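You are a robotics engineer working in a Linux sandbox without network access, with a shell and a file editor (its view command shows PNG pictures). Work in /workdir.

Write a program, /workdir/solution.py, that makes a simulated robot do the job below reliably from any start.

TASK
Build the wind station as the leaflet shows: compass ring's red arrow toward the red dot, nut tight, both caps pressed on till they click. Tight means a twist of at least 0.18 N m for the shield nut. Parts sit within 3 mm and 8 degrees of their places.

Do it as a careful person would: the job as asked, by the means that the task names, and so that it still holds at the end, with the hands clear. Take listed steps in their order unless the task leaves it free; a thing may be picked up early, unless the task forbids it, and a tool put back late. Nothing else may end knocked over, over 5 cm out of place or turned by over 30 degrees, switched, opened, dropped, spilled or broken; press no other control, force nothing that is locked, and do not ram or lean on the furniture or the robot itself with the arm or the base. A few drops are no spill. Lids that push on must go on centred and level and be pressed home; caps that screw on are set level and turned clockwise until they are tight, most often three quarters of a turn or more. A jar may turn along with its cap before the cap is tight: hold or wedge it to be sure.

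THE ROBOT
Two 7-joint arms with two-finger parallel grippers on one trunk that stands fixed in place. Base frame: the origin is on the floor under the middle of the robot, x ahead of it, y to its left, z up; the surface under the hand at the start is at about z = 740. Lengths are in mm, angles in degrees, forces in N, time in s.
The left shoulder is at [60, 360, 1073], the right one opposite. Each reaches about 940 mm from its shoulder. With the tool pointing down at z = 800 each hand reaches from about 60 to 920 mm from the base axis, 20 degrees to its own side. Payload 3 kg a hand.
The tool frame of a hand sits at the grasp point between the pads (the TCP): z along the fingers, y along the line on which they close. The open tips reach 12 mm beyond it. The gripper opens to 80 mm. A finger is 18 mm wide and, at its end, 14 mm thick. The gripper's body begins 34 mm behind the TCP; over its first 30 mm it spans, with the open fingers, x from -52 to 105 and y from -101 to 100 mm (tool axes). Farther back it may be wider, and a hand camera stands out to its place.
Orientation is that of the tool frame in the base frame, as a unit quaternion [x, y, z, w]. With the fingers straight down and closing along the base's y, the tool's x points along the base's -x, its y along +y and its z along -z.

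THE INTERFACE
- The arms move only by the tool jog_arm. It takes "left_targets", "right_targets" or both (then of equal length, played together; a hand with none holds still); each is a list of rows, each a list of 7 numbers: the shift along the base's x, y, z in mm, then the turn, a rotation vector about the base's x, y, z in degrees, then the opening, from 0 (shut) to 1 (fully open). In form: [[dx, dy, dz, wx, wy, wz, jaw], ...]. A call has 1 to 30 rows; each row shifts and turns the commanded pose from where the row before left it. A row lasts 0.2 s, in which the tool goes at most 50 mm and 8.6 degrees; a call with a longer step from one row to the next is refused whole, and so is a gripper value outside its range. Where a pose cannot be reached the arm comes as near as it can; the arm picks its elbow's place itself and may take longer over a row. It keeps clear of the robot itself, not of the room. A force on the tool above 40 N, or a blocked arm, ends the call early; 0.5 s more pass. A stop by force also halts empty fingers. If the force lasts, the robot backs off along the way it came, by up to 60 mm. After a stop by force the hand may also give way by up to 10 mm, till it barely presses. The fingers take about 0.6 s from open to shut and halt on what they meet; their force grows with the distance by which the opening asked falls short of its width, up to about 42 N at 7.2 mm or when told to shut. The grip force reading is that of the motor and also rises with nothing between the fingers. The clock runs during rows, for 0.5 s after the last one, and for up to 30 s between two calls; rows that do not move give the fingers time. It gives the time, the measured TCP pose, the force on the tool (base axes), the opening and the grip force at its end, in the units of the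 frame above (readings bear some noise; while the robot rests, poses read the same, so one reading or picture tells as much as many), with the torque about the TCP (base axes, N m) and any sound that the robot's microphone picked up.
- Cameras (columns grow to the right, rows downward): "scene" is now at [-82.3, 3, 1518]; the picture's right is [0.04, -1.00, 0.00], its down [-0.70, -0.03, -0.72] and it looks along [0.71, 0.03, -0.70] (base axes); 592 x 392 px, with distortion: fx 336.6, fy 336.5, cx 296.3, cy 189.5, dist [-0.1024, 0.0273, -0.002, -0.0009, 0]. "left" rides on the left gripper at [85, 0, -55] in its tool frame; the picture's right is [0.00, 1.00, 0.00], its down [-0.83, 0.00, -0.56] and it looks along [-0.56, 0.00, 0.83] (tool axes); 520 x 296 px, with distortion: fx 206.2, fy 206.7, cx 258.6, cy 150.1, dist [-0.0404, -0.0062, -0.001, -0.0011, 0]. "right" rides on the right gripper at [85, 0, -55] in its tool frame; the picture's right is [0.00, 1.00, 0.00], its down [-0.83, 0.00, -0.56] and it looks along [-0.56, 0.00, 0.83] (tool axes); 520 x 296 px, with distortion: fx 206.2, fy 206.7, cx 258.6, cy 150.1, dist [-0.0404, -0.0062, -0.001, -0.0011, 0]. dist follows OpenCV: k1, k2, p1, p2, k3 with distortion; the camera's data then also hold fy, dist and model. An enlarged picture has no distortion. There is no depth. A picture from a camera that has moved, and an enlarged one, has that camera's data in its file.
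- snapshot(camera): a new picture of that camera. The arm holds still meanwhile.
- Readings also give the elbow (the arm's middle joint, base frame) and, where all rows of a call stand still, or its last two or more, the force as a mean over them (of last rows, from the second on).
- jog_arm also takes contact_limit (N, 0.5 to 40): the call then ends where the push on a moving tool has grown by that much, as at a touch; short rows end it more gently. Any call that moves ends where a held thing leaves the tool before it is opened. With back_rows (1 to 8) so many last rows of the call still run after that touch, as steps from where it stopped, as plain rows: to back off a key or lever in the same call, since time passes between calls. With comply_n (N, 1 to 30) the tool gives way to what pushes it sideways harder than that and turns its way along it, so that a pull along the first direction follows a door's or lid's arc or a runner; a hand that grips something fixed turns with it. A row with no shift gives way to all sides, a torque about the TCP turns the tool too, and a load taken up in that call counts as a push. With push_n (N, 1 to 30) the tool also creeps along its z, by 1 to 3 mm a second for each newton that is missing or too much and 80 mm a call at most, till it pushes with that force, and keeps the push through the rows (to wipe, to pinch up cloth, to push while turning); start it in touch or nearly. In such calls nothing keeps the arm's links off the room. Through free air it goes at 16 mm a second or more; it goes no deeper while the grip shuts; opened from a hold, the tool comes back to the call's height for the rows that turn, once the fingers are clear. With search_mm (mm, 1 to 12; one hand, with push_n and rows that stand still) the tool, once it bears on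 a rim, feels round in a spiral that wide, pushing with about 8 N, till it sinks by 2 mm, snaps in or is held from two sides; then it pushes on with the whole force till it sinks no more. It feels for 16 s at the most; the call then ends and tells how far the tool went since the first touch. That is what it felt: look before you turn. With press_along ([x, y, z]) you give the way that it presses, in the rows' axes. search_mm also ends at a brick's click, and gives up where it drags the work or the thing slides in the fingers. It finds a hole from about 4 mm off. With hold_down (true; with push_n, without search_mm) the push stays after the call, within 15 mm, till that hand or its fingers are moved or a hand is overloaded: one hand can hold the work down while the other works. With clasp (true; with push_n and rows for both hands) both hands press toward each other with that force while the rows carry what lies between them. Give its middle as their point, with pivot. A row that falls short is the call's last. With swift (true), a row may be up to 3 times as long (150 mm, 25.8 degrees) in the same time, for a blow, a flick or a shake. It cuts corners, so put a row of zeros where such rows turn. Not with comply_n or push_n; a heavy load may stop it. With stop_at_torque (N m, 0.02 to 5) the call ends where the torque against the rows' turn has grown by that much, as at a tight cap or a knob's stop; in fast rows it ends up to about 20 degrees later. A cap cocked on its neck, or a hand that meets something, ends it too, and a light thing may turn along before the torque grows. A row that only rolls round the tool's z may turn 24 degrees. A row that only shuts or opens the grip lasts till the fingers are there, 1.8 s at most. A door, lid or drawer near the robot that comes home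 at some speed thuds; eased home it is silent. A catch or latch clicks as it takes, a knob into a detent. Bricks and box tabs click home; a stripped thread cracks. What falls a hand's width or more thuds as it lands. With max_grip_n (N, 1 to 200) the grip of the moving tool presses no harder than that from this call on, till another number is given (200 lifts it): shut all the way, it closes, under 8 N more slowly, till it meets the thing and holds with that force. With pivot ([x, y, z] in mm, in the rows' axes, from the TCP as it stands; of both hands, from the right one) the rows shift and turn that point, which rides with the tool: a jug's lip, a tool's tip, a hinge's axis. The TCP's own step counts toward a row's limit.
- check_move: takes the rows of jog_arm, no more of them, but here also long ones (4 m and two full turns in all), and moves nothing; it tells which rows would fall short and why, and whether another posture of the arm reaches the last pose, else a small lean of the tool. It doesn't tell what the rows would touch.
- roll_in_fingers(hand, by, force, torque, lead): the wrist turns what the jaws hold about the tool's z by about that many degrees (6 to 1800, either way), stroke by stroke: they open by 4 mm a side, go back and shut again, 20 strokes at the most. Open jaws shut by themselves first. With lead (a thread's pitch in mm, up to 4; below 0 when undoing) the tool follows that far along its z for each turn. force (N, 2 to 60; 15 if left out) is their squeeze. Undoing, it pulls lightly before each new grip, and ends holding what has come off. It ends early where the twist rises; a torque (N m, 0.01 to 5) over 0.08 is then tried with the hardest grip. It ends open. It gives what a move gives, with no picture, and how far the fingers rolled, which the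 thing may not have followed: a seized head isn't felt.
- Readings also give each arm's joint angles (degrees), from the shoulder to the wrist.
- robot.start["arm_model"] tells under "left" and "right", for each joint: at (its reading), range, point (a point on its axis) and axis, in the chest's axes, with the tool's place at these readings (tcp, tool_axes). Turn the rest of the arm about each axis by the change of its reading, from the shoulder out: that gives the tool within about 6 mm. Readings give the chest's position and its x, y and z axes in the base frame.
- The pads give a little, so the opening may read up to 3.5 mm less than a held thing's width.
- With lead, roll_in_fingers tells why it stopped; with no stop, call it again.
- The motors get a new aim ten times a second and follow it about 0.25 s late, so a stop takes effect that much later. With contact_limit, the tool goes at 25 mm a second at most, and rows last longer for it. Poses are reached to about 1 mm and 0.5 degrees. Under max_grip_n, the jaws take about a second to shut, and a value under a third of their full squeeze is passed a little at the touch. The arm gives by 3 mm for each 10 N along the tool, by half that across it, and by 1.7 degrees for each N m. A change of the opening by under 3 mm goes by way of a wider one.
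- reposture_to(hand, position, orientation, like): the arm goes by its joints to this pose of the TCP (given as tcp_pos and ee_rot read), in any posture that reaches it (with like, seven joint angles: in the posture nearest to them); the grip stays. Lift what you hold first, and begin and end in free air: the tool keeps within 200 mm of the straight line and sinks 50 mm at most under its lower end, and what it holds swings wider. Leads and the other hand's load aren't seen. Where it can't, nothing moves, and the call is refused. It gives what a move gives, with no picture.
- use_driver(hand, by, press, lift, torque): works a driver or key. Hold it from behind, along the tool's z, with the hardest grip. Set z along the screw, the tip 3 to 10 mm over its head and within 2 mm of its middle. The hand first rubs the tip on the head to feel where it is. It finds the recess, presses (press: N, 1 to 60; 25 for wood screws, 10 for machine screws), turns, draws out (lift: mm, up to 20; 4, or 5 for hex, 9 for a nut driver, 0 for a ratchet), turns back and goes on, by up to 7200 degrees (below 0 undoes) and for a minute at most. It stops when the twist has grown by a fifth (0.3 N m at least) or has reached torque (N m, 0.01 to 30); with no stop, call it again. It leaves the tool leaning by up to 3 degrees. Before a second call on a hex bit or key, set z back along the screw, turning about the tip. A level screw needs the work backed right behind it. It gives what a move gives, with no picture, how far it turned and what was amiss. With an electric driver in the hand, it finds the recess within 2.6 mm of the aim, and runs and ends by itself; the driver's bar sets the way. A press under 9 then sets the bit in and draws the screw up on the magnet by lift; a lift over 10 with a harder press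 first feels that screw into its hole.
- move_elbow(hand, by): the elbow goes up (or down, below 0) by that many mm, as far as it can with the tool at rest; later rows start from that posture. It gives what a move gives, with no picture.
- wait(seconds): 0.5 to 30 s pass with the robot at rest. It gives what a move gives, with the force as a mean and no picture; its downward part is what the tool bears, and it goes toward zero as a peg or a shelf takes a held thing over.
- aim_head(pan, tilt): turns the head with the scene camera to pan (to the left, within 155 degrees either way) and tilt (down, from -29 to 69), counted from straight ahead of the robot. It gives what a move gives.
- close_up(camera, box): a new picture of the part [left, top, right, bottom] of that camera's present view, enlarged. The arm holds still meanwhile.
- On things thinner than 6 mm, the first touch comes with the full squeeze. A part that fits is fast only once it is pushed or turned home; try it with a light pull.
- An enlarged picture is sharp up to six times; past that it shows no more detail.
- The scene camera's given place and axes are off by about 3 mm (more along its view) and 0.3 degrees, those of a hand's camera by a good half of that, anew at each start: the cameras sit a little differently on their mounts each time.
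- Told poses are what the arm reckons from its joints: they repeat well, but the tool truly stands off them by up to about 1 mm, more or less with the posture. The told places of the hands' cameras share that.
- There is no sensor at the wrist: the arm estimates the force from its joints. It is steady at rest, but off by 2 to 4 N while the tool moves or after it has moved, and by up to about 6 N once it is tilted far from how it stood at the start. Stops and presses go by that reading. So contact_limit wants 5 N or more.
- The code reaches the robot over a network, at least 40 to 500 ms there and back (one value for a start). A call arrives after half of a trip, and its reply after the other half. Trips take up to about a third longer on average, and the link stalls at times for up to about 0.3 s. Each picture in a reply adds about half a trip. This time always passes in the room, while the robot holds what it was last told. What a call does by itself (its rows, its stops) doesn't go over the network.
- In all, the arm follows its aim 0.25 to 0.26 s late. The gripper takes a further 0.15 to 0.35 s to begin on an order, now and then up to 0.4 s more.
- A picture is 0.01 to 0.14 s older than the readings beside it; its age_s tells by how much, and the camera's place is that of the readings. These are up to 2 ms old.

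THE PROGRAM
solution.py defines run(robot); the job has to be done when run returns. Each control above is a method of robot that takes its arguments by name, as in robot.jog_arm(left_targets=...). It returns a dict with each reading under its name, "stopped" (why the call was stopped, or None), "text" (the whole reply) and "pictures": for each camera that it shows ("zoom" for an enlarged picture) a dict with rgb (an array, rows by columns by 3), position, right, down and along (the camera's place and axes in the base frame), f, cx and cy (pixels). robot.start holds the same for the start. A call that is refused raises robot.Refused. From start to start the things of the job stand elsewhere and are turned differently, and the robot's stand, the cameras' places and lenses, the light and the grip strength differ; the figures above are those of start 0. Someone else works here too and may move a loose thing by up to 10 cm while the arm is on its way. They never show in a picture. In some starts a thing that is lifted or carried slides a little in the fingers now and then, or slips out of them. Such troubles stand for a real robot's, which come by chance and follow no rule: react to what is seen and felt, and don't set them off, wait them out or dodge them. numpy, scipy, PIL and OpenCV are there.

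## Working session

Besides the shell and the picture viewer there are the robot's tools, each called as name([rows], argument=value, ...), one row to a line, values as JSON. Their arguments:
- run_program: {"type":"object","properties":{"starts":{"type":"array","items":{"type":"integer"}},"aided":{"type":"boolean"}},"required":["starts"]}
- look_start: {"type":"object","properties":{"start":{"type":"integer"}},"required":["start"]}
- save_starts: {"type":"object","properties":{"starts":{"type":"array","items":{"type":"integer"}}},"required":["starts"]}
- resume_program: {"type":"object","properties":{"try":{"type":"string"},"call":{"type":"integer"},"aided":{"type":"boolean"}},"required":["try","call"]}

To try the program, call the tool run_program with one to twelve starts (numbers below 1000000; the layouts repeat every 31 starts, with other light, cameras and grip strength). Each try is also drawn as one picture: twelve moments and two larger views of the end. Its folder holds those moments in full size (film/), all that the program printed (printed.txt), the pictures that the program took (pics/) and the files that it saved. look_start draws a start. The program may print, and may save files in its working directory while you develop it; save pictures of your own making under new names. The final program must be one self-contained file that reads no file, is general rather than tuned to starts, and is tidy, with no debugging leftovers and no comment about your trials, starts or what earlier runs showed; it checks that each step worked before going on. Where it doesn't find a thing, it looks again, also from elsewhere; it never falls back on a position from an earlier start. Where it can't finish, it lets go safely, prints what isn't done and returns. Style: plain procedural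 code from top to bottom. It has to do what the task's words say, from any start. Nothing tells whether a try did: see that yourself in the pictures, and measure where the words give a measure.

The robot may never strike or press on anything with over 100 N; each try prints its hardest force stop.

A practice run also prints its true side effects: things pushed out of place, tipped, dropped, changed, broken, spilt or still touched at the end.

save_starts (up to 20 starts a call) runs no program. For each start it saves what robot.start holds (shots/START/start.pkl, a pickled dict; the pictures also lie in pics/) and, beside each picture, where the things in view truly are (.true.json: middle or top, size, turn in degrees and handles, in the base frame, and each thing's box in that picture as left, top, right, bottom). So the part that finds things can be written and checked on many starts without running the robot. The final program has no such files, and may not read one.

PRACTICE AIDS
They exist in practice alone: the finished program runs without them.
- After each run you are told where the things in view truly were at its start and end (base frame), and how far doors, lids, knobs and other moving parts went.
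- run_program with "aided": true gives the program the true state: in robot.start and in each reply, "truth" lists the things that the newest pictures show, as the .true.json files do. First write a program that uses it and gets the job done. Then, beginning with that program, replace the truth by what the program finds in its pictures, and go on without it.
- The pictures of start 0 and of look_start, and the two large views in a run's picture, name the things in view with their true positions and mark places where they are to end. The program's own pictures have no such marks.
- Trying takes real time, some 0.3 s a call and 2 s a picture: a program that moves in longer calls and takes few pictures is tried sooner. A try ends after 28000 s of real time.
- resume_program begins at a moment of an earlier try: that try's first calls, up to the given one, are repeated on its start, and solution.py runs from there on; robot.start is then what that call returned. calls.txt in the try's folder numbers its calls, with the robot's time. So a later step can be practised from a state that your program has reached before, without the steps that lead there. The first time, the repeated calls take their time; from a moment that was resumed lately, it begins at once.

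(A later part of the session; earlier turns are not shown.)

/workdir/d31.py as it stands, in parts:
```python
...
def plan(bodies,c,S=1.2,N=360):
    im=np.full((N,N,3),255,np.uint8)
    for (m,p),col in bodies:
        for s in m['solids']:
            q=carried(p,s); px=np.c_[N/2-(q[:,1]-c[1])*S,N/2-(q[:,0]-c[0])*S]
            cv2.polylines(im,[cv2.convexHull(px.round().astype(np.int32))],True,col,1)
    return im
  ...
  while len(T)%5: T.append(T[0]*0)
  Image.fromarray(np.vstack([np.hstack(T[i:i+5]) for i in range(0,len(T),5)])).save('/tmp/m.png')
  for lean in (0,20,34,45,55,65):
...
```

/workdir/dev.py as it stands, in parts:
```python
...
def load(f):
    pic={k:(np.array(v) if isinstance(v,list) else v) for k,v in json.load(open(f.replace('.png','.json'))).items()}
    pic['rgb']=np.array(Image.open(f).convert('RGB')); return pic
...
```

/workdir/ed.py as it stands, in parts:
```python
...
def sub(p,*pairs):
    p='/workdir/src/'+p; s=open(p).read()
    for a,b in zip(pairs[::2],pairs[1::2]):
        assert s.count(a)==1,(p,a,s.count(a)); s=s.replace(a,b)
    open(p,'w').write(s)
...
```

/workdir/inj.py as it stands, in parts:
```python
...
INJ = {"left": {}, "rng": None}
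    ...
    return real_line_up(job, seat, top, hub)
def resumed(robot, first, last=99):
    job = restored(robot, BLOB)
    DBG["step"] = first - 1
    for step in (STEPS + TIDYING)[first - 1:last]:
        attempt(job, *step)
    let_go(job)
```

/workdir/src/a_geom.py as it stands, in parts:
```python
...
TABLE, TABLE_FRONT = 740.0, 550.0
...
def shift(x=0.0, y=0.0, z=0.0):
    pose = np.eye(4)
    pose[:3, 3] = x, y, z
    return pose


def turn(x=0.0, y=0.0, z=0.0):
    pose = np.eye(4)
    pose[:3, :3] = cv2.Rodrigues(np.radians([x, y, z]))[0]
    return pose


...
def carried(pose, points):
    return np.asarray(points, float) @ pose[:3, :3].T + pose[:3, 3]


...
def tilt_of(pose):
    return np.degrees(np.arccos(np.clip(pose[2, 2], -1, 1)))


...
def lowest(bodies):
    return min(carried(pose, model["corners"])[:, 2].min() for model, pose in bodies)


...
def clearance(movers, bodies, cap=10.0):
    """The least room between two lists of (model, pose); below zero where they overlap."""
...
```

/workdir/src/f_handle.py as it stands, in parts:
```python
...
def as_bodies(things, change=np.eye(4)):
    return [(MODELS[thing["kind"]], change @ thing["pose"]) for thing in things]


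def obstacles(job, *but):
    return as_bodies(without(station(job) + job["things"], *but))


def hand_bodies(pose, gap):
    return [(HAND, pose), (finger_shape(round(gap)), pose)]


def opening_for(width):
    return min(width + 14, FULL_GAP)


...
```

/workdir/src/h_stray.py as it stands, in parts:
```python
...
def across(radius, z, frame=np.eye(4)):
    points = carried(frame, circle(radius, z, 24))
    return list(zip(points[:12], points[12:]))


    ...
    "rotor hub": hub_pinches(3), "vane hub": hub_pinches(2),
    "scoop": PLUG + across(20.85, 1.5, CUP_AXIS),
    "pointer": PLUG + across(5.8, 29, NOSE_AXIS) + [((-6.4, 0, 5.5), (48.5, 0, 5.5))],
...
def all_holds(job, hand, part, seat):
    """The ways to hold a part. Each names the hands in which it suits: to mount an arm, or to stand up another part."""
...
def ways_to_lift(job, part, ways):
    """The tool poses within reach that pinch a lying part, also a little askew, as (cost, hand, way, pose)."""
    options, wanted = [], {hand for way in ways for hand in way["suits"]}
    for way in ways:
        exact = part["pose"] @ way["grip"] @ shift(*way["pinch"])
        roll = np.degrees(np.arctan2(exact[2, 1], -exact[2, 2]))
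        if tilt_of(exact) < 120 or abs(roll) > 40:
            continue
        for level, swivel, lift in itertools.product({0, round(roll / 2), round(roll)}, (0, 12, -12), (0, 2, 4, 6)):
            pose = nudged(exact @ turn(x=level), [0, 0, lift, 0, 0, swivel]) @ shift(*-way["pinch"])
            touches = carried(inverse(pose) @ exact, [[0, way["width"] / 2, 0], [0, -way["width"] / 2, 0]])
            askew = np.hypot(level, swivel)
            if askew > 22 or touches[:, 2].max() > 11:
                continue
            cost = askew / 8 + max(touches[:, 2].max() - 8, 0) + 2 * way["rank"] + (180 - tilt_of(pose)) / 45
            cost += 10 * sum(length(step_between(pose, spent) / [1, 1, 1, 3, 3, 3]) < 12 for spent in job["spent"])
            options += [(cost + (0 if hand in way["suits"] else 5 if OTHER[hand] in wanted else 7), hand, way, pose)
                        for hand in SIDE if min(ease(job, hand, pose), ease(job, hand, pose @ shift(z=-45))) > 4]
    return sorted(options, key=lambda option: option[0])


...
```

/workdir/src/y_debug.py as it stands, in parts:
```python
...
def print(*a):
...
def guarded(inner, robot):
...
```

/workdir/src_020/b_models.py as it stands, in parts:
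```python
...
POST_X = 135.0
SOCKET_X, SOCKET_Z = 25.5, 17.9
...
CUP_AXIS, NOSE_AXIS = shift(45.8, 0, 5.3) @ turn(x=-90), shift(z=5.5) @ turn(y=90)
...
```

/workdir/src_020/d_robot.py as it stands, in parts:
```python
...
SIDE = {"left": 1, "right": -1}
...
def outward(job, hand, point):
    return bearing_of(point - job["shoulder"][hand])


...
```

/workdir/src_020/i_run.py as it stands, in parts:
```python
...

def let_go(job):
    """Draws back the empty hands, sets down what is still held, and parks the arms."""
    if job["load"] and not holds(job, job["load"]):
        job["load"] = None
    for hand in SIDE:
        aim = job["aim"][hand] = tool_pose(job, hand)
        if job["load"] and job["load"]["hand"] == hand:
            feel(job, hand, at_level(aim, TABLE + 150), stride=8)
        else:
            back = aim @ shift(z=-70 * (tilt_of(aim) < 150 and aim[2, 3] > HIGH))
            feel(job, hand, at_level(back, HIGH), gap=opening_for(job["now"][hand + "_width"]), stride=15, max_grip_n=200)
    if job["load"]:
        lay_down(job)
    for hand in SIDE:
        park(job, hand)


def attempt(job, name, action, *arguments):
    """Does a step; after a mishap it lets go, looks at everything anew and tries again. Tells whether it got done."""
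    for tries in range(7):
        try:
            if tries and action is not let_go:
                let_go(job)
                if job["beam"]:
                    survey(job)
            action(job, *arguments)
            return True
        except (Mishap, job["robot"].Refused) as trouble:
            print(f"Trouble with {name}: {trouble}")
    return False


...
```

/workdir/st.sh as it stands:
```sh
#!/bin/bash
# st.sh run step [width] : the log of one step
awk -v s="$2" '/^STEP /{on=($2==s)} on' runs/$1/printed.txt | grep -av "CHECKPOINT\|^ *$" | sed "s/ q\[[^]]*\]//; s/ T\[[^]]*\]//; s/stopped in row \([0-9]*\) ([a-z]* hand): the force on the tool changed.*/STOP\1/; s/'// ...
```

resume_program(try="020_start63", call=320, aided=true)

```text
start 63: the program ran to its end; ended at 1177 s after 171 calls; force stops 1, the hardest at 40 N; side effects: none; picture: runs/022_start63/film.png
truly, at the start (base frame, mm): spindle bearing middle [596.0, 71.0, 753.0], turned -85.0 degrees; spindle bearing middle [600.0, 21.0, 753.0], turned -85.0 degrees; rotor hub middle [613.0, 168.0, 752.0], turned -85.0 degrees; wind scoop middle [665.0, 311.0, 775.0], turned 83.0 degrees; wind scoop middle [740.0, 302.0, 775.0], turned 83.0 degrees; wind scoop middle [814.0, 292.0, 775.0], turned 83.0 degrees; compass ring middle [629.0, -180.0, 745.0], turned -53.0 degrees; vane hub middle [773.0, -390.0, 752.0], turned -59.0 degrees; vane tail middle [928.0, -333.0, 785.0], turned -59.0 degrees; vane pointer middle [870.0, -353.0, 768.0], turned -59.0 degrees; shield plate middle [731.0, 72.0, 751.0], turned -84.0 degrees; shield plate middle [731.0, -24.0, 751.0], turned -81.0 degrees; shield plate middle [736.0, -115.0, 751.0], turned -90.0 degrees;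 shield roof middle [690.0, -293.0, 751.0], turned -91.0 degrees; spindle cap middle [604.0, -28.0, 758.0], turned -85.0 degrees; spindle cap middle [609.0, -78.0, 758.0], turned -85.0 degrees
truly, at the end (base frame, mm): spindle bearing middle [830.0, 103.0, 809.0], turned -73.0 degrees; spindle bearing middle [829.0, -167.0, 809.0], turned -130.0 degrees; rotor hub middle [827.0, 99.0, 825.0], turned -126.0 degrees; wind scoop middle [665.0, 311.0, 775.0], turned 83.0 degrees; wind scoop middle [740.0, 302.0, 775.0], turned 83.0 degrees; wind scoop middle [856.0, 282.0, 751.0], turned 88.0 degrees; compass ring middle [829.0, -167.0, 783.0], turned 90.0 degrees; vane hub middle [830.0, -167.0, 825.0], turned 15.0 degrees; vane tail middle [928.0, -333.0, 785.0], turned -59.0 degrees; vane pointer middle [870.0, -353.0, 768.0], turned -59.0 degrees; shield plate middle [829.0, -32.0, 812.0], turned -98.0 degrees; shield plate middle [830.0, -32.0, 794.0], turned -81.0 degrees; shield plate middle [830.0, -32.0, 776.0], turned -90.0 degrees; shield roof middle [829.0, -32.0, 830.0], turned -76.0 degrees; spindle cap middle [830.0, 103.0, 846.0], turned -70.0 degrees; spindle cap middle [829.0, -167.0, 846.0], turned -40.0 degrees























































































































































































































































































































































































































































































































































































































































































































































































































































































































































































































































































































































































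


























































































































































































































































































































































































































































































































































































































































































































































































































































































































































































































 TROUBLES [(17, 'INJ'), (17, 'the scoop lies where no hand can grip it'), (17, 'the fingers missed the scoop'), (17, 'the scoop lies where no hand can grip it'), (17, 'a move of the left hand was stopped in row 4 (left hand): the force on the tool passed its'), (17, 'the scoop lies where no hand can grip it'), (17, 'the scoop lies where no hand can grip it')] step 17
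```

```bash
cd /workdir; ./st.sh 022_start63 17 170 | sed -n '/SPOTS/,$p' | cut -c1-150 | head -70
```

```text
SPOTS scoop [[840.0,300.0]]
784.1 r [479.2,-500.3,980.0] F[-0.5,-0.6,-2.3] w79.9 g0  
787.4 l [730.5,308.5,909.9] F[1.0,0.1,0.0] w80.1 g0  
789.7 l [818.2,412.3,910.2] F[1.7,0.2,-0.7] w80.1 g0  
792.4 l [801.5,191.8,910.1] F[1.5,0.3,0.0] w80.1 g0  
LOCATE scoop [840.0,300.0,754.0] ([863.30 257.92 746.06 | y98.2 p2.4 r-90.6],91)
FIT 8 scoop 0.00 [863.30 257.92 746.06 | y98.2 p2.4 r-90.6] d=[23.3,-42.1,-7.9,-67.6,-74.7,76.7] none
FIT 9 scoop 0.00 [863.30 257.92 746.06 | y98.2 p2.4 r-90.6] d=[23.3,-42.1,-7.9,-67.6,-74.7,76.7] none
FIT 10 scoop 0.00 [863.30 257.92 746.06 | y98.2 p2.4 r-90.6] d=[23.3,-42.1,-7.9,-67.6,-74.7,76.7] none
Trouble with the first scoop: the scoop lies where no hand can grip it
805.9 l wai [801.5,192.6,910.1] F[1.0,-0.5,-0.3] w80.1 g0 {seconds: 0.5} 
807.3 l [801.4,192.2,929.9] F[1.2,-0.6,-1.1] w80.1 g0 {max_grip_n: 200} 
810.7 l [479.9,499.7,979.9] F[1.4,0.2,0.0] w80.1 g0  
818.1 l [759.8,102.7,909.5] F[-0.1,-0.8,-0.6] w80.1 g0  
FIT 11 rotor hub 0.82 [829.68 102.83 813.10 | y113.9 p0.0 r0.0] d=[-0.2,-0.0,0.0,0.0,0.0,-0.0] none
824.5 l [480.1,500.3,979.9] F[2.5,-0.4,-0.8] w80.1 g0  
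828.2 r [760.2,-167.1,909.3] F[-0.9,-1.9,-2.2] w79.9 g0  
FIT 12 vane hub 0.82 [829.85 -166.85 813.10 | y-165.1 p0.0 r0.0] d=[-0.1,-0.3,0.0,0.0,0.0,-0.1] none
STOCK 13 2 [(tray,[602.0,-3.0],0.0),(scoop rack,[729.0,270.0],0.0)]
STOCK 14 1 [(vane rack,[882.0,-318.0],0.0)]
STOCK 15 5 [(tail,[908.0,-303.0],0.0),(scoop,[655.0,280.0],0.0),(scoop,[729.0,270.0],0.0),(pointer,[857.0,-333.0],0.0),(scoop,[843.0,250.0],0.0)]
SPOTS scoop [[840.0,300.0]]
845.0 r [479.9,-500.6,980.2] F[0.5,0.2,-1.4] w79.9 g0  
848.2 l [730.1,308.6,909.7] F[1.3,-0.3,-0.5] w80.1 g0  
850.5 l [818.6,411.9,909.9] F[0.8,-0.5,0.6] w80.1 g0  
853.2 l [802.0,192.7,910.2] F[1.4,-0.2,0.0] w80.1 g0  
LOCATE scoop [840.0,300.0,754.0] ([863.31 258.76 747.31 | y98.0 p2.8 r-90.0],90)
FIT 16 scoop 0.00 [863.31 258.76 747.31 | y98.0 p2.8 r-90.0] d=[23.3,-41.2,-6.7,-67.5,-73.9,77.2] none
FIT 17 scoop 0.00 [863.31 258.76 747.31 | y98.0 p2.8 r-90.0] d=[23.3,-41.2,-6.7,-67.5,-73.9,77.2] none
FIT 18 scoop 0.00 [863.31 258.76 747.31 | y98.0 p2.8 r-90.0] d=[23.3,-41.2,-6.7,-67.5,-73.9,77.2] none
LIFT scoop left w 41.7 [] lean 8 [851.59 304.11 753.48 | y-82.0 p-8.4 r180.0]
871.2 l [842.4,289.8,847.8] F[0.1,-0.5,0.5] w56.1 g0  
873.8 l [850.8,311.2,797.8] F[1.3,-0.3,0.4] w56.1 g0  
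FIT 19 scoop 0.69 [862.78 257.76 747.20 | y98.0 p2.8 r-90.0] d=[-0.5,-1.0,-0.1,0.0,0.0,0.0] none
PLAN left scoop [851.06 303.12 753.37 | y-82.0 p-8.4 r180.0] w 41.7 grip [46.18 -8.47 5.30 | y-174.4 p0.0 r90.0]
877.2 l [851.5,303.4,753.8] F[1.5,0.1,1.6] w56.1 g0 {cl9} 
879.5 l [853.0,303.7,763.5] F[-1.0,2.9,16.0] w27.9 g28  
Trouble with the first scoop: the fingers missed the scoop
880.8 l wai [853.2,303.6,763.5] F[-0.4,2.7,16.0] w27.9 g28 {seconds: 0.5} 
886.1 l [851.3,303.3,919.7] F[0.8,0.5,-0.4] w41.8 g0 {max_grip_n: 200} 
892.8 l [479.6,499.9,979.5] F[2.7,0.9,-0.4] w41.8 g0  
900.8 l [759.9,102.0,910.1] F[0.9,-0.9,0.2] w79.6 g0  
FIT 20 rotor hub 0.83 [829.85 102.93 813.10 | y-126.1 p0.0 r0.0] d=[-0.3,-0.2,0.0,0.0,0.0,-0.0] none
907.1 l [479.5,499.5,980.4] F[0.8,0.5,-0.3] w79.6 g0  
911.5 r [760.2,-168.5,910.3] F[0.1,-1.0,-1.7] w79.9 g0  
FIT 21 vane hub 0.80 [830.04 -167.01 813.10 | y15.0 p0.0 r0.0] d=[-0.2,-0.3,0.0,0.0,0.0,-0.1] none
STOCK 22 2 [(tray,[602.0,-3.0],0.0),(scoop rack,[729.0,270.0],0.0)]
STOCK 23 1 [(vane rack,[882.0,-318.0],0.0)]
STOCK 24 4 [(tail,[908.0,-303.0],0.0),(scoop,[655.0,280.0],0.0),(scoop,[729.0,270.0],0.0),(pointer,[857.0,-333.0],0.0)]
SPOTS scoop [[846.0,296.0]]
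930.1 r [480.7,-500.7,980.3] F[-1.0,0.7,-2.1] w79.9 g0  
933.4 l [736.6,304.3,909.6] F[1.3,0.0,-0.5] w79.6 g0  
935.6 l [824.9,408.1,909.8] F[0.4,0.2,-0.2] w79.6 g0  
938.3 l [807.0,188.2,909.9] F[0.7,0.6,-0.4] w79.6 g0  
LOCATE scoop [846.0,296.0,754.0] ([875.87 257.39 746.41 | y108.3 p2.4 r-90.5],90)
FIT 25 scoop 0.00 [875.87 257.39 746.41 | y108.3 p2.4 r-90.5] d=[29.9,-38.6,-7.6,-62.0,-82.1,84.0] none
FIT 26 scoop 0.00 [875.87 257.39 746.41 | y108.3 p2.4 r-90.5] d=[29.9,-38.6,-7.6,-62.0,-82.1,84.0] none
FIT 27 scoop 0.00 [875.87 257.39 746.41 | y108.3 p2.4 r-90.5] d=[29.9,-38.6,-7.6,-62.0,-82.1,84.0] none
Trouble with the first scoop: the scoop lies where no hand can grip it
951.1 l wai [807.0,188.6,909.8] F[0.6,0.4,-0.4] w79.6 g0 {seconds: 0.5} 
952.6 l [807.1,188.5,930.4] F[1.4,0.2,-0.6] w79.6 g0 {max_grip_n: 200} 
956.0 l [479.9,500.1,979.9] F[1.6,0.4,0.1] w79.6 g0  
963.5 l [760.1,102.3,910.2] F[2.3,-0.8,-0.7] w79.6 g0  
FIT 28 rotor hub 0.83 [829.65 102.77 813.10 | y-6.1 p0.0 r0.0] d=[-0.2,-0.2,0.0,0.0,0.0,0.0] none
970.1 l [480.1,500.4,980.1] F[1.7,0.0,-0.4] w79.6 g0  
974.5 r [759.6,-168.0,910.2] F[0.1,-1.0,-3.1] w79.9 g0  
FIT 29 vane hub 0.79 [829.97 -167.11 813.10 | y15.0 p0.0 r0.0] d=[-0.1,-0.1,0.0,0.0,0.0,-0.0] none
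STOCK 30 2 [(tray,[602.0,-3.0],0.0),(scoop rack,[729.0,270.0],0.0)]
STOCK 31 1 [(vane rack,[882.0,-318.0],0.0)]
STOCK 32 4 [(tail,[908.0,-303.0],0.0),(scoop,[655.0,280.0],0.0),(scoop,[729.0,271.0],0.0),(pointer,[857.0,-333.0],0.0)]
```

```bash
cd /workdir && ./st.sh 022_start63 17 190 | grep -a -A7 "^LIFT" | tail -9 | cut -c1-190; cat > d32.py <<'EOF'
from d31 import *
job=ck(sys.argv[1],sys.argv[2]); part=[t for t in job['things'] if t.get('doubted')][0]; hand='left' if part['kind']=='scoop' else 'right'
axis=carried(job['beam']['pose'],[-POST_X*SIDE[hand],0,73]); seat=shift(*axis)@turn(z=outward(job,hand,axis)+12*SIDE[hand])@shift(SOCKET_X,0,SOCKET_Z)
ways=all_holds(job,hand,part,seat); bodies=obstacles(job,part); best={}
for cost,h,way,pose in ways_to_lift(job,part,ways):
    mv=[body for back in (0, 20, 45) for body in hand_bodies(pose @ shift(z=-back), opening_for(way["width"]))]
    r=min(clearance(mv,bodies+as_bodies([part]),4),lowest(mv)-TABLE); k=round(way['width'])
    if r>best.get(k,(-99,))[0]: best[k]=r,mv[:2],180-tilt_of(pose)
T=[]
for k,b in best.items():
    im=plan([(x,(0,0,0)) for x in bodies]+[(x,(255,0,0)) for x in as_bodies([part])]+[(x,(0,0,255)) for x in b[1]],part['pose'][:2,3]-[10,0],2,296)
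    cv2.putText(im,'w%d room %.1f lean %.0f'%(k,b[0],b[2]),(2,12),0,.45,(0,128,0),1); T.append(im)
T+=[np.array(Image.open('runs/%s/%s'%(sys.argv[1],f)).resize((520,296))) for f in sys.argv[3:]]
Image.fromarray(np.hstack(T)).save('/tmp/m.png')
EOF
python3 d32.py 022_start63 t2 f009.jpg f010.jpg
```

```text
--
LIFT scoop left w 41.7 [] lean 14 [855.73 297.96 752.95 | y-116.1 p13.5 r-179.8]
1021.8 l [850.0,285.1,837.2] F[1.2,0.3,0.1] w55.7 g0  
1023.3 l [850.8,288.4,797.1] F[1.2,0.9,-0.2] w55.7 g0  
FIT 36 scoop 0.64 [875.50 257.14 746.61 | y108.3 p2.5 r-90.4] d=[-0.2,-0.4,-0.1,0.0,0.0,0.0] none
PLAN left scoop [855.48 297.60 752.87 | y-116.1 p13.5 r-179.8] w 41.7 grip [44.38 -8.29 6.22 | y159.2 p-43.1 r102.5]
1026.6 l [855.0,297.3,754.2] F[0.8,-1.0,3.1] w55.7 g0 {cl9} 
1027.7 l [855.6,297.3,754.4] F[-1.2,0.0,4.4] w56.1 g1  
1028.9 l [855.5,297.3,754.4] F[-0.8,-1.0,6.1] w55.9 g1  
```

View /tmp/m.png

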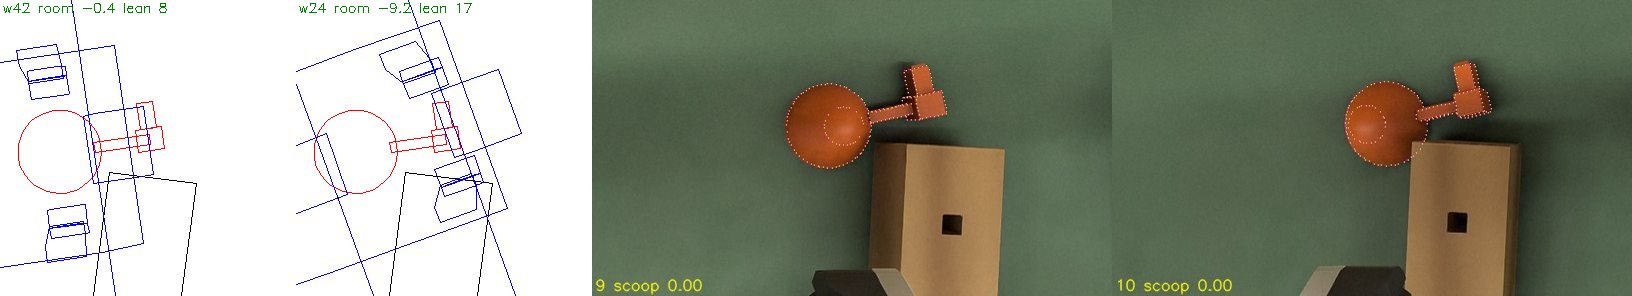

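```bash
cd /workdir && for f in $(grep -al "^DRAG" runs/01[0-5]*/printed.txt | head -3) runs/020_start69/printed.txt; do echo $f; grep -a -m1 -A9 "^DRAG" $f | sed "s/ q\[[^]]*\]//" | cut -c1-170; done; python3 - <<'EOF'
import json
for t in json.load(open('shots/3/pics/000_scene.true.json')): 
    if 'scoop' in str(t) or 'rack' in str(t): print(t)
EOF
```

```text
runs/013_start0/printed.txt
DRAG -13.6564733573919
  198.1 r jog [895.3, -253.3, 800.9] F[0.6, -0.1, -1.7] T[0.03, 0.09, 0.0] w58.0 g0  
  200.0 r jog [896.2, -252.1, 767.6] F[2.1, 0.4, 7.1] T[0.76, 0.48, -0.19] w58.0 g0  
  203.0 r jog [896.6, -252.3, 767.7] F[2.7, 0.4, 5.8] T[0.67, 0.61, -0.26] w44.0 g25 {'max_grip_n': 30} 
  206.5 r jog [749.0, -252.5, 767.7] F[13.0, 0.6, 8.8] T[0.62, 0.94, -1.0] w43.8 g25  
  208.3 r jog [748.8, -253.1, 767.6] F[1.5, -0.8, -0.6] T[0.2, 0.13, -0.03] w57.8 g0  
  209.8 r jog [745.5, -252.8, 841.7] F[1.3, -0.6, -1.2] T[0.15, 0.11, -0.09] w57.8 g0  
PLAN pointer 4.5 [764.00 -257.75 785.62 | y-106.0 p-22.3 r-180.0] [853.67 -160.29 844.80 | y15.2 p-25.0 r180.0]
  214.3 r jog [764.5, -257.6, 835.9] F[-0.3, 0.7, -2.0] T[0.01, 0.07, -0.09] w79.8 g0  
   FIT 28 pointer 0.86 [766.39 -257.98 769.48 | y-107.7 p2.7 r0.0] d=[2.66, 0.7, 0.02, 0.0, -0.0, -1.65]
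runs/014_start0/printed.txt
DRAG [784.95 297.35 740.00 | y11.8 p0.0 r0.0] [784.95 297.35 740.00 | y11.8 p0.0 r0.0] [726.22 285.07 740.00 | y11.8 p0.0 r0.0] [-90.45 0.00 42.11 | y90.0 p0.0 r170.0] 43
  673.1 l jog [696.5, 278.7, 851.6] F[0.9, 0.5, 0.2] T[-0.09, 0.02, -0.02] w79.8 g0  
   FIT 68 scoop rack 0.82 [783.29 296.01 740.00 | y12.0 p0.0 r0.0] d=[-1.65, -1.34, 0.0, 0.0, 0.0, 0.16]
  675.5 l jog [695.0, 276.8, 816.1] F[0.4, 2.6, -0.3] T[-0.19, 0.11, -0.07] w55.9 g0  
  677.9 l jog [694.8, 276.8, 781.8] F[1.4, 0.9, -0.4] T[-0.07, 0.18, -0.11] w55.9 g0 {'contact_limit': 9} 
  681.2 l jog [638.0, 266.2, 781.8] F[1.8, 0.8, 0.4] T[-0.06, 0.28, -0.13] w42.0 g6  
  683.5 l jog [637.8, 265.9, 851.8] F[0.7, 1.0, -2.0] T[-0.12, 0.05, -0.18] w56.0 g0  
   FIT 69 scoop rack 0.83 [728.19 286.08 740.00 | y11.8 p0.0 r0.0] d=[1.97, 1.02, 0.0, 0.0, 0.0, -0.04]
PLAN left scoop [655.56 270.07 786.52 | y100.8 p-24.3 r180.0] [844.04 114.66 846.31 | y45.5 p-27.0 r180.0]
  686.5 l jog [655.9, 268.7, 835.6] F[1.6, 0.4, -0.8] T[-0.11, 0.13, 0.15] w79.9 g0  
runs/014_start1/printed.txt
DRAG [729.99 273.01 740.00 | y-7.4 p0.0 r0.0] [729.99 273.01 740.00 | y-7.4 p0.0 r0.0] [655.61 282.66 740.00 | y-7.4 p0.0 r0.0] [-15.44 0.00 28.88 | y90.0 p0.0 r170.0] 19
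  910.5 l jog [714.8, 274.4, 838.7] F[-1.6, 0.6, 0.0] T[-0.1, 0.11, -0.22] w80.0 g0  
   FIT 81 scoop rack 0.62 [724.89 273.57 740.00 | y-7.2 p0.0 r0.0] d=[-5.1, 0.56, 0.0, 0.0, 0.0, 0.2]
  912.3 l jog [709.7, 275.4, 803.9] F[-0.5, 0.1, 1.2] T[-0.08, 0.12, -0.19] w80.0 g0  
  914.1 l jog [709.7, 275.7, 790.5] F[-0.7, 0.9, 0.1] T[-0.21, 0.03, -0.18] w80.0 g0 {'contact_limit': 9} stopped in row 6 (left hand): the force on the tool changed by a
Trouble: a move of the left hand was stopped in row 6 (left hand): the force on the tool changed by as much as was asked; the commanded pose now lies on the row's line, a
  915.2 l wai [709.8, 275.6, 790.5] F[-0.9, 1.1, 0.7] T[-0.18, 0.07, -0.2] w80.0 g0 {'seconds': 0.5} 
CHECKPOINT t2 clock 915.2
  918.3 l jog [709.4, 275.4, 929.6] F[-0.5, 1.5, 0.6] T[-0.24, 0.26, -0.21] w80.0 g0  
  920.5 l jog [479.8, 500.1, 979.7] F[-0.5, 0.1, 0.6] T[-0.13, 0.16, -0.14] w80.0 g0  
runs/020_start69/printed.txt
DRAG [870.03 310.10 740.00 | y27.2 p0.0 r0.0] [870.03 310.10 740.00 | y27.2 p0.0 r0.0] [736.61 241.54 740.00 | y27.2 p0.0 r0.0] 10 44
  721.8 l jog [789.6, 269.3, 852.8] F[0.3, -1.8, -1.5] T[0.31, 0.13, 0.06] w79.6 g0  
   FIT 94 scoop rack 0.84 [865.25 309.16 740.00 | y27.6 p0.0 r0.0] d=[-4.8, -0.9, 0.0, 0.0, 0.0, 0.4] none
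  723.8 l jog [785.2, 267.6, 817.7] F[-0.3, -3.1, 0.3] T[0.41, 0.08, 0.12] w56.4 g0  
  726.3 l jog [785.6, 267.1, 783.0] F[0.4, -0.6, 0.4] T[0.07, 0.08, -0.01] w56.4 g0 {'contact_limit': 9} 
  731.2 l jog [655.8, 200.3, 783.0] F[0.4, -1.1, -1.4] T[0.13, 0.21, -0.05] w42.4 g2  
  733.7 l jog [656.3, 200.2, 852.8] F[0.3, 1.4, -2.3] T[-0.08, -0.08, 0.02] w56.4 g0  
   FIT 95 scoop rack 0.85 [737.06 242.48 740.00 | y27.0 p0.0 r0.0] d=[0.5, 0.9, 0.0, 0.0, 0.0, -0.2] none
  737.1 l jog [805.9, 278.6, 836.6] F[0.4, -0.2, -1.6] T[0.25, 0.13, -0.06] w80.1 g0  
   FIT 96 scoop 0.87 [803.72 276.14 770.34 | y116.6 p2.7 r-0.0] d=[-2.7, -2.4, 0.0, -0.0, -0.0, -2.1] none
```

```bash
cd /workdir && python3 - <<'EOF'
from ed import *
sub('h_stray.py','across(20.85, 1.5, CUP_AXIS)','across(20.85, 3, CUP_AXIS)','touches[:, 2].max() > 11','touches[:, 2].max() > 9.5')
EOF
(cat inj.py; cat <<'EOF'
def run(robot):
    INJ.update(left={17: 1}, rng=np.random.default_rng(3), least=7)
    guarded(lambda r: resumed(r, 17, 17), robot)
EOF
) > e4.py; sed -i 's/^def resumed(robot, first, last=99):/def resumed(robot, first, last=99):\n    global TRIES\n    TRIES = INJ.get("tries", 3)/' inj.py e4.py; python3 - <<'EOF'
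from ed import *
sub('i_run.py','for tries in range(7):','for tries in range(TRIES):','''def let_go(job):''','''TRIES = 7


def let_go(job):''')
EOF
python3 build.py e4.py runs/020_start63/ck_17.pkl
```

```text
2086 lines
```

resume_program(try="020_start63", call=320, aided=true)

```text
start 63: the program ran to its end; ended at 984 s after 98 calls; force stops 0; side effects: none; picture: runs/023_start63/film.png
truly, at the start (base frame, mm): spindle bearing middle [596.0, 71.0, 753.0], turned -85.0 degrees; spindle bearing middle [600.0, 21.0, 753.0], turned -85.0 degrees; rotor hub middle [613.0, 168.0, 752.0], turned -85.0 degrees; wind scoop middle [665.0, 311.0, 775.0], turned 83.0 degrees; wind scoop middle [740.0, 302.0, 775.0], turned 83.0 degrees; wind scoop middle [814.0, 292.0, 775.0], turned 83.0 degrees; compass ring middle [629.0, -180.0, 745.0], turned -53.0 degrees; vane hub middle [773.0, -390.0, 752.0], turned -59.0 degrees; vane tail middle [928.0, -333.0, 785.0], turned -59.0 degrees; vane pointer middle [870.0, -353.0, 768.0], turned -59.0 degrees; shield plate middle [731.0, 72.0, 751.0], turned -84.0 degrees; shield plate middle [731.0, -24.0, 751.0], turned -81.0 degrees; shield plate middle [736.0, -115.0, 751.0], turned -90.0 degrees; shield roof middle [690.0, -293.0, 751.0], turned -91.0 degrees; spindle cap middle [604.0, -28.0, 758.0], turned -85.0 degrees; spindle cap middle [609.0, -78.0, 758.0], turned -85.0 degrees
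truly, at the end (base frame, mm): spindle bearing middle [830.0, 103.0, 809.0], turned -73.0 degrees; spindle bearing middle [829.0, -167.0, 809.0], turned -130.0 degrees; rotor hub middle [827.0, 99.0, 825.0], turned -126.0 degrees; wind scoop middle [666.0, 311.0, 775.0], turned 83.0 degrees; wind scoop middle [740.0, 302.0, 775.0], turned 83.0 degrees; wind scoop middle [636.0, -200.0, 749.0], turned -3.0 degrees; compass ring middle [829.0, -167.0, 783.0], turned 90.0 degrees; vane hub middle [830.0, -167.0, 825.0], turned 15.0 degrees; vane tail middle [928.0, -333.0, 785.0], turned -59.0 degrees; vane pointer middle [870.0, -353.0, 768.0], turned -59.0 degrees; shield plate middle [829.0, -32.0, 812.0], turned -98.0 degrees; shield plate middle [830.0, -32.0, 794.0], turned -81.0 degrees; shield plate middle [830.0, -32.0, 776.0], turned -90.0 degrees; shield roof middle [829.0, -32.0, 830.0], turned -76.0 degrees; spindle cap middle [830.0, 103.0, 846.0], turned -70.0 degrees; spindle cap middle [829.0, -167.0, 846.0], turned -40.0 degrees
, 5, 45, -132] {'seconds': 0.5} 
CHECKPOINT end clock 983.8



























































































































































































































































































































































































































































































































































































































































































































































































































































































































































































































































































































































































































































































































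
































































































































































































































































































































































































































































































































































































































































































































































































































































































































































































































































 TROUBLES [(17, 'INJ'), (17, 'the scoop cannot be passed to the other hand'), (17, 'the scoop cannot be passed to the other hand')] step 17
```

```bash
cd /workdir; ./st.sh 023_start63 17 170 | sed -n '/LOCATE/,/Trouble/p' | cut -c1-150 | head -60
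```

```text
LOCATE scoop [846.0,166.0,754.0] ([843.91 206.23 747.31 | y-73.0 p3.1 r-90.3],90)
FIT 8 scoop 0.00 [843.91 206.23 747.31 | y-73.0 p3.1 r-90.3] d=[-2.1,40.2,-6.7,-74.9,58.5,-54.2] none
FIT 9 scoop 0.00 [843.91 206.23 747.31 | y-73.0 p3.1 r-90.3] d=[-2.1,40.2,-6.7,-74.9,58.5,-54.2] none
FIT 10 scoop 0.00 [843.91 206.23 747.31 | y-73.0 p3.1 r-90.3] d=[-2.1,40.2,-6.7,-74.9,58.5,-54.2] none
LIFT scoop left w 24.2 [] lean 12 [842.53 207.10 753.19 | y107.1 p11.9 r-179.7]
816.9 l [840.3,216.2,796.9] F[0.8,0.7,-0.1] w37.8 g0  
FIT 11 scoop 0.59 [842.81 206.21 747.46 | y-73.0 p3.1 r-90.3] d=[-1.1,-0.0,0.2,0.0,0.0,0.0] none
PLAN left scoop [841.42 207.08 753.34 | y107.1 p11.9 r-179.7] w 24.2 grip [-1.55 -5.80 -1.10 | y165.0 p0.0 r90.0]
820.2 l [841.6,207.6,754.2] F[0.7,1.0,3.4] w37.8 g0 {cl9} 
821.6 l [841.5,207.6,754.2] F[0.3,0.5,3.6] w25.3 g29  
825.0 l [839.2,216.9,807.6] F[2.3,-1.0,-0.1] w25.3 g29 {cl12} 
FIT 12 scoop 0.63 [-0.94 1.16 7.11 | y-179.5 p-15.5 r91.5] d=[-0.5,0.2,0.4,-1.8,0.5,0.6] none
829.3 l wai [839.2,216.8,807.5] F[2.0,-1.0,0.0] w25.3 g30 {seconds: 0.5} 
HANDOVER scoop left [-0.80 1.03 7.36 | y-179.4 p-15.5 r91.4]
832.6 l [838.6,216.9,999.7] F[1.1,0.2,-0.4] w25.3 g29  
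837.8 l [671.4,16.8,1019.2] F[3.0,-1.4,-0.5] w25.3 g29  
842.7 r [683.8,-80.6,970.9] F[1.0,-0.9,-2.3] w55.9 g0  
FIT 13 scoop 0.83 [-34.92 17.12 95.45 | y-33.7 p25.1 r-105.6] d=[0.8,-0.2,0.3,-0.2,-0.1,-0.3] none
844.9 r [686.1,-59.9,973.0] F[2.1,-0.2,-3.2] w55.9 g0  
PLAN right scoop [689.57 -15.28 979.83 | y71.0 p80.7 r-14.6] w 41.7 grip [48.40 8.20 6.80 | y-33.7 p-25.7 r106.1]
847.7 r [689.9,-14.5,979.5] F[1.2,-1.3,-3.3] w55.9 g0 {cl9} 
849.5 r [689.9,-14.7,979.6] F[0.3,-1.6,-3.7] w40.0 g29  
853.5 l [666.5,170.8,1009.5] F[2.6,-1.6,0.0] w39.4 g0  
859.7 l [480.0,499.7,979.5] F[0.8,-0.3,1.3] w39.4 g0  
863.9 r [619.8,-299.7,1000.4] F[-0.4,-0.6,-1.8] w40.0 g29  
FIT 14 scoop 0.80 [-23.93 36.01 22.69 | y-61.3 p15.3 r-116.2] d=[12.3,17.4,-6.0,-14.2,0.4,-23.9] none
867.9 r wai [619.8,-299.6,1000.3] F[-0.7,-0.5,-1.7] w40.0 g29 {seconds: 0.5} 
HANDOVER scoop right [-23.26 35.87 23.14 | y-61.3 p15.4 r-116.4]
Trouble with the first scoop: the scoop cannot be passed to the other hand
LOCATE scoop [646.0,-190.0,754.0] ([601.32 -204.05 747.31 | y27.5 p-12.8 r86.0],86)
FIT 20 scoop 0.00 [601.32 -204.05 747.31 | y27.5 p-12.8 r86.0] d=[-44.7,-14.0,-6.7,86.9,10.5,31.6] none
FIT 21 scoop 0.00 [601.32 -204.05 747.31 | y27.5 p-12.8 r86.0] d=[-44.7,-14.0,-6.7,86.9,10.5,31.6] none
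FIT 22 scoop 0.00 [601.32 -204.05 747.31 | y27.5 p-12.8 r86.0] d=[-44.7,-14.0,-6.7,86.9,10.5,31.6] none
LIFT scoop right w 24.2 [] lean 4 [600.86 -202.60 755.22 | y26.5 p2.2 r176.1]
946.6 r [600.9,-199.4,799.9] F[0.8,-0.3,-3.3] w38.3 g0  
FIT 23 scoop 0.57 [600.72 -203.84 747.21 | y27.5 p-12.8 r86.0] d=[-0.6,0.2,-0.1,0.0,0.0,0.0] none
PLAN right scoop [600.25 -202.40 755.12 | y26.5 p2.2 r176.1] w 24.2 grip [2.00 7.74 -0.96 | y-15.0 p0.0 r90.0]
950.1 r [600.5,-203.0,754.9] F[-1.5,-0.6,-0.2] w38.3 g0 {cl9} 
951.4 r [600.5,-203.0,754.9] F[-1.5,-0.4,-0.9] w25.3 g29  
954.8 r [600.7,-199.4,809.4] F[-0.3,-0.8,-1.1] w25.3 g29 {cl12} 
FIT 24 scoop 0.81 [0.46 1.67 6.92 | y-1.8 p15.1 r-93.2] d=[0.8,1.4,-0.7,-3.1,0.1,-1.0] none
959.9 r wai [600.7,-199.3,809.3] F[-0.2,-0.9,-0.8] w25.3 g29 {seconds: 0.5} 
HANDOVER scoop right [0.97 1.74 7.03 | y-1.7 p15.2 r-93.2]
Trouble with the first scoop: the scoop cannot be passed to the other hand
```

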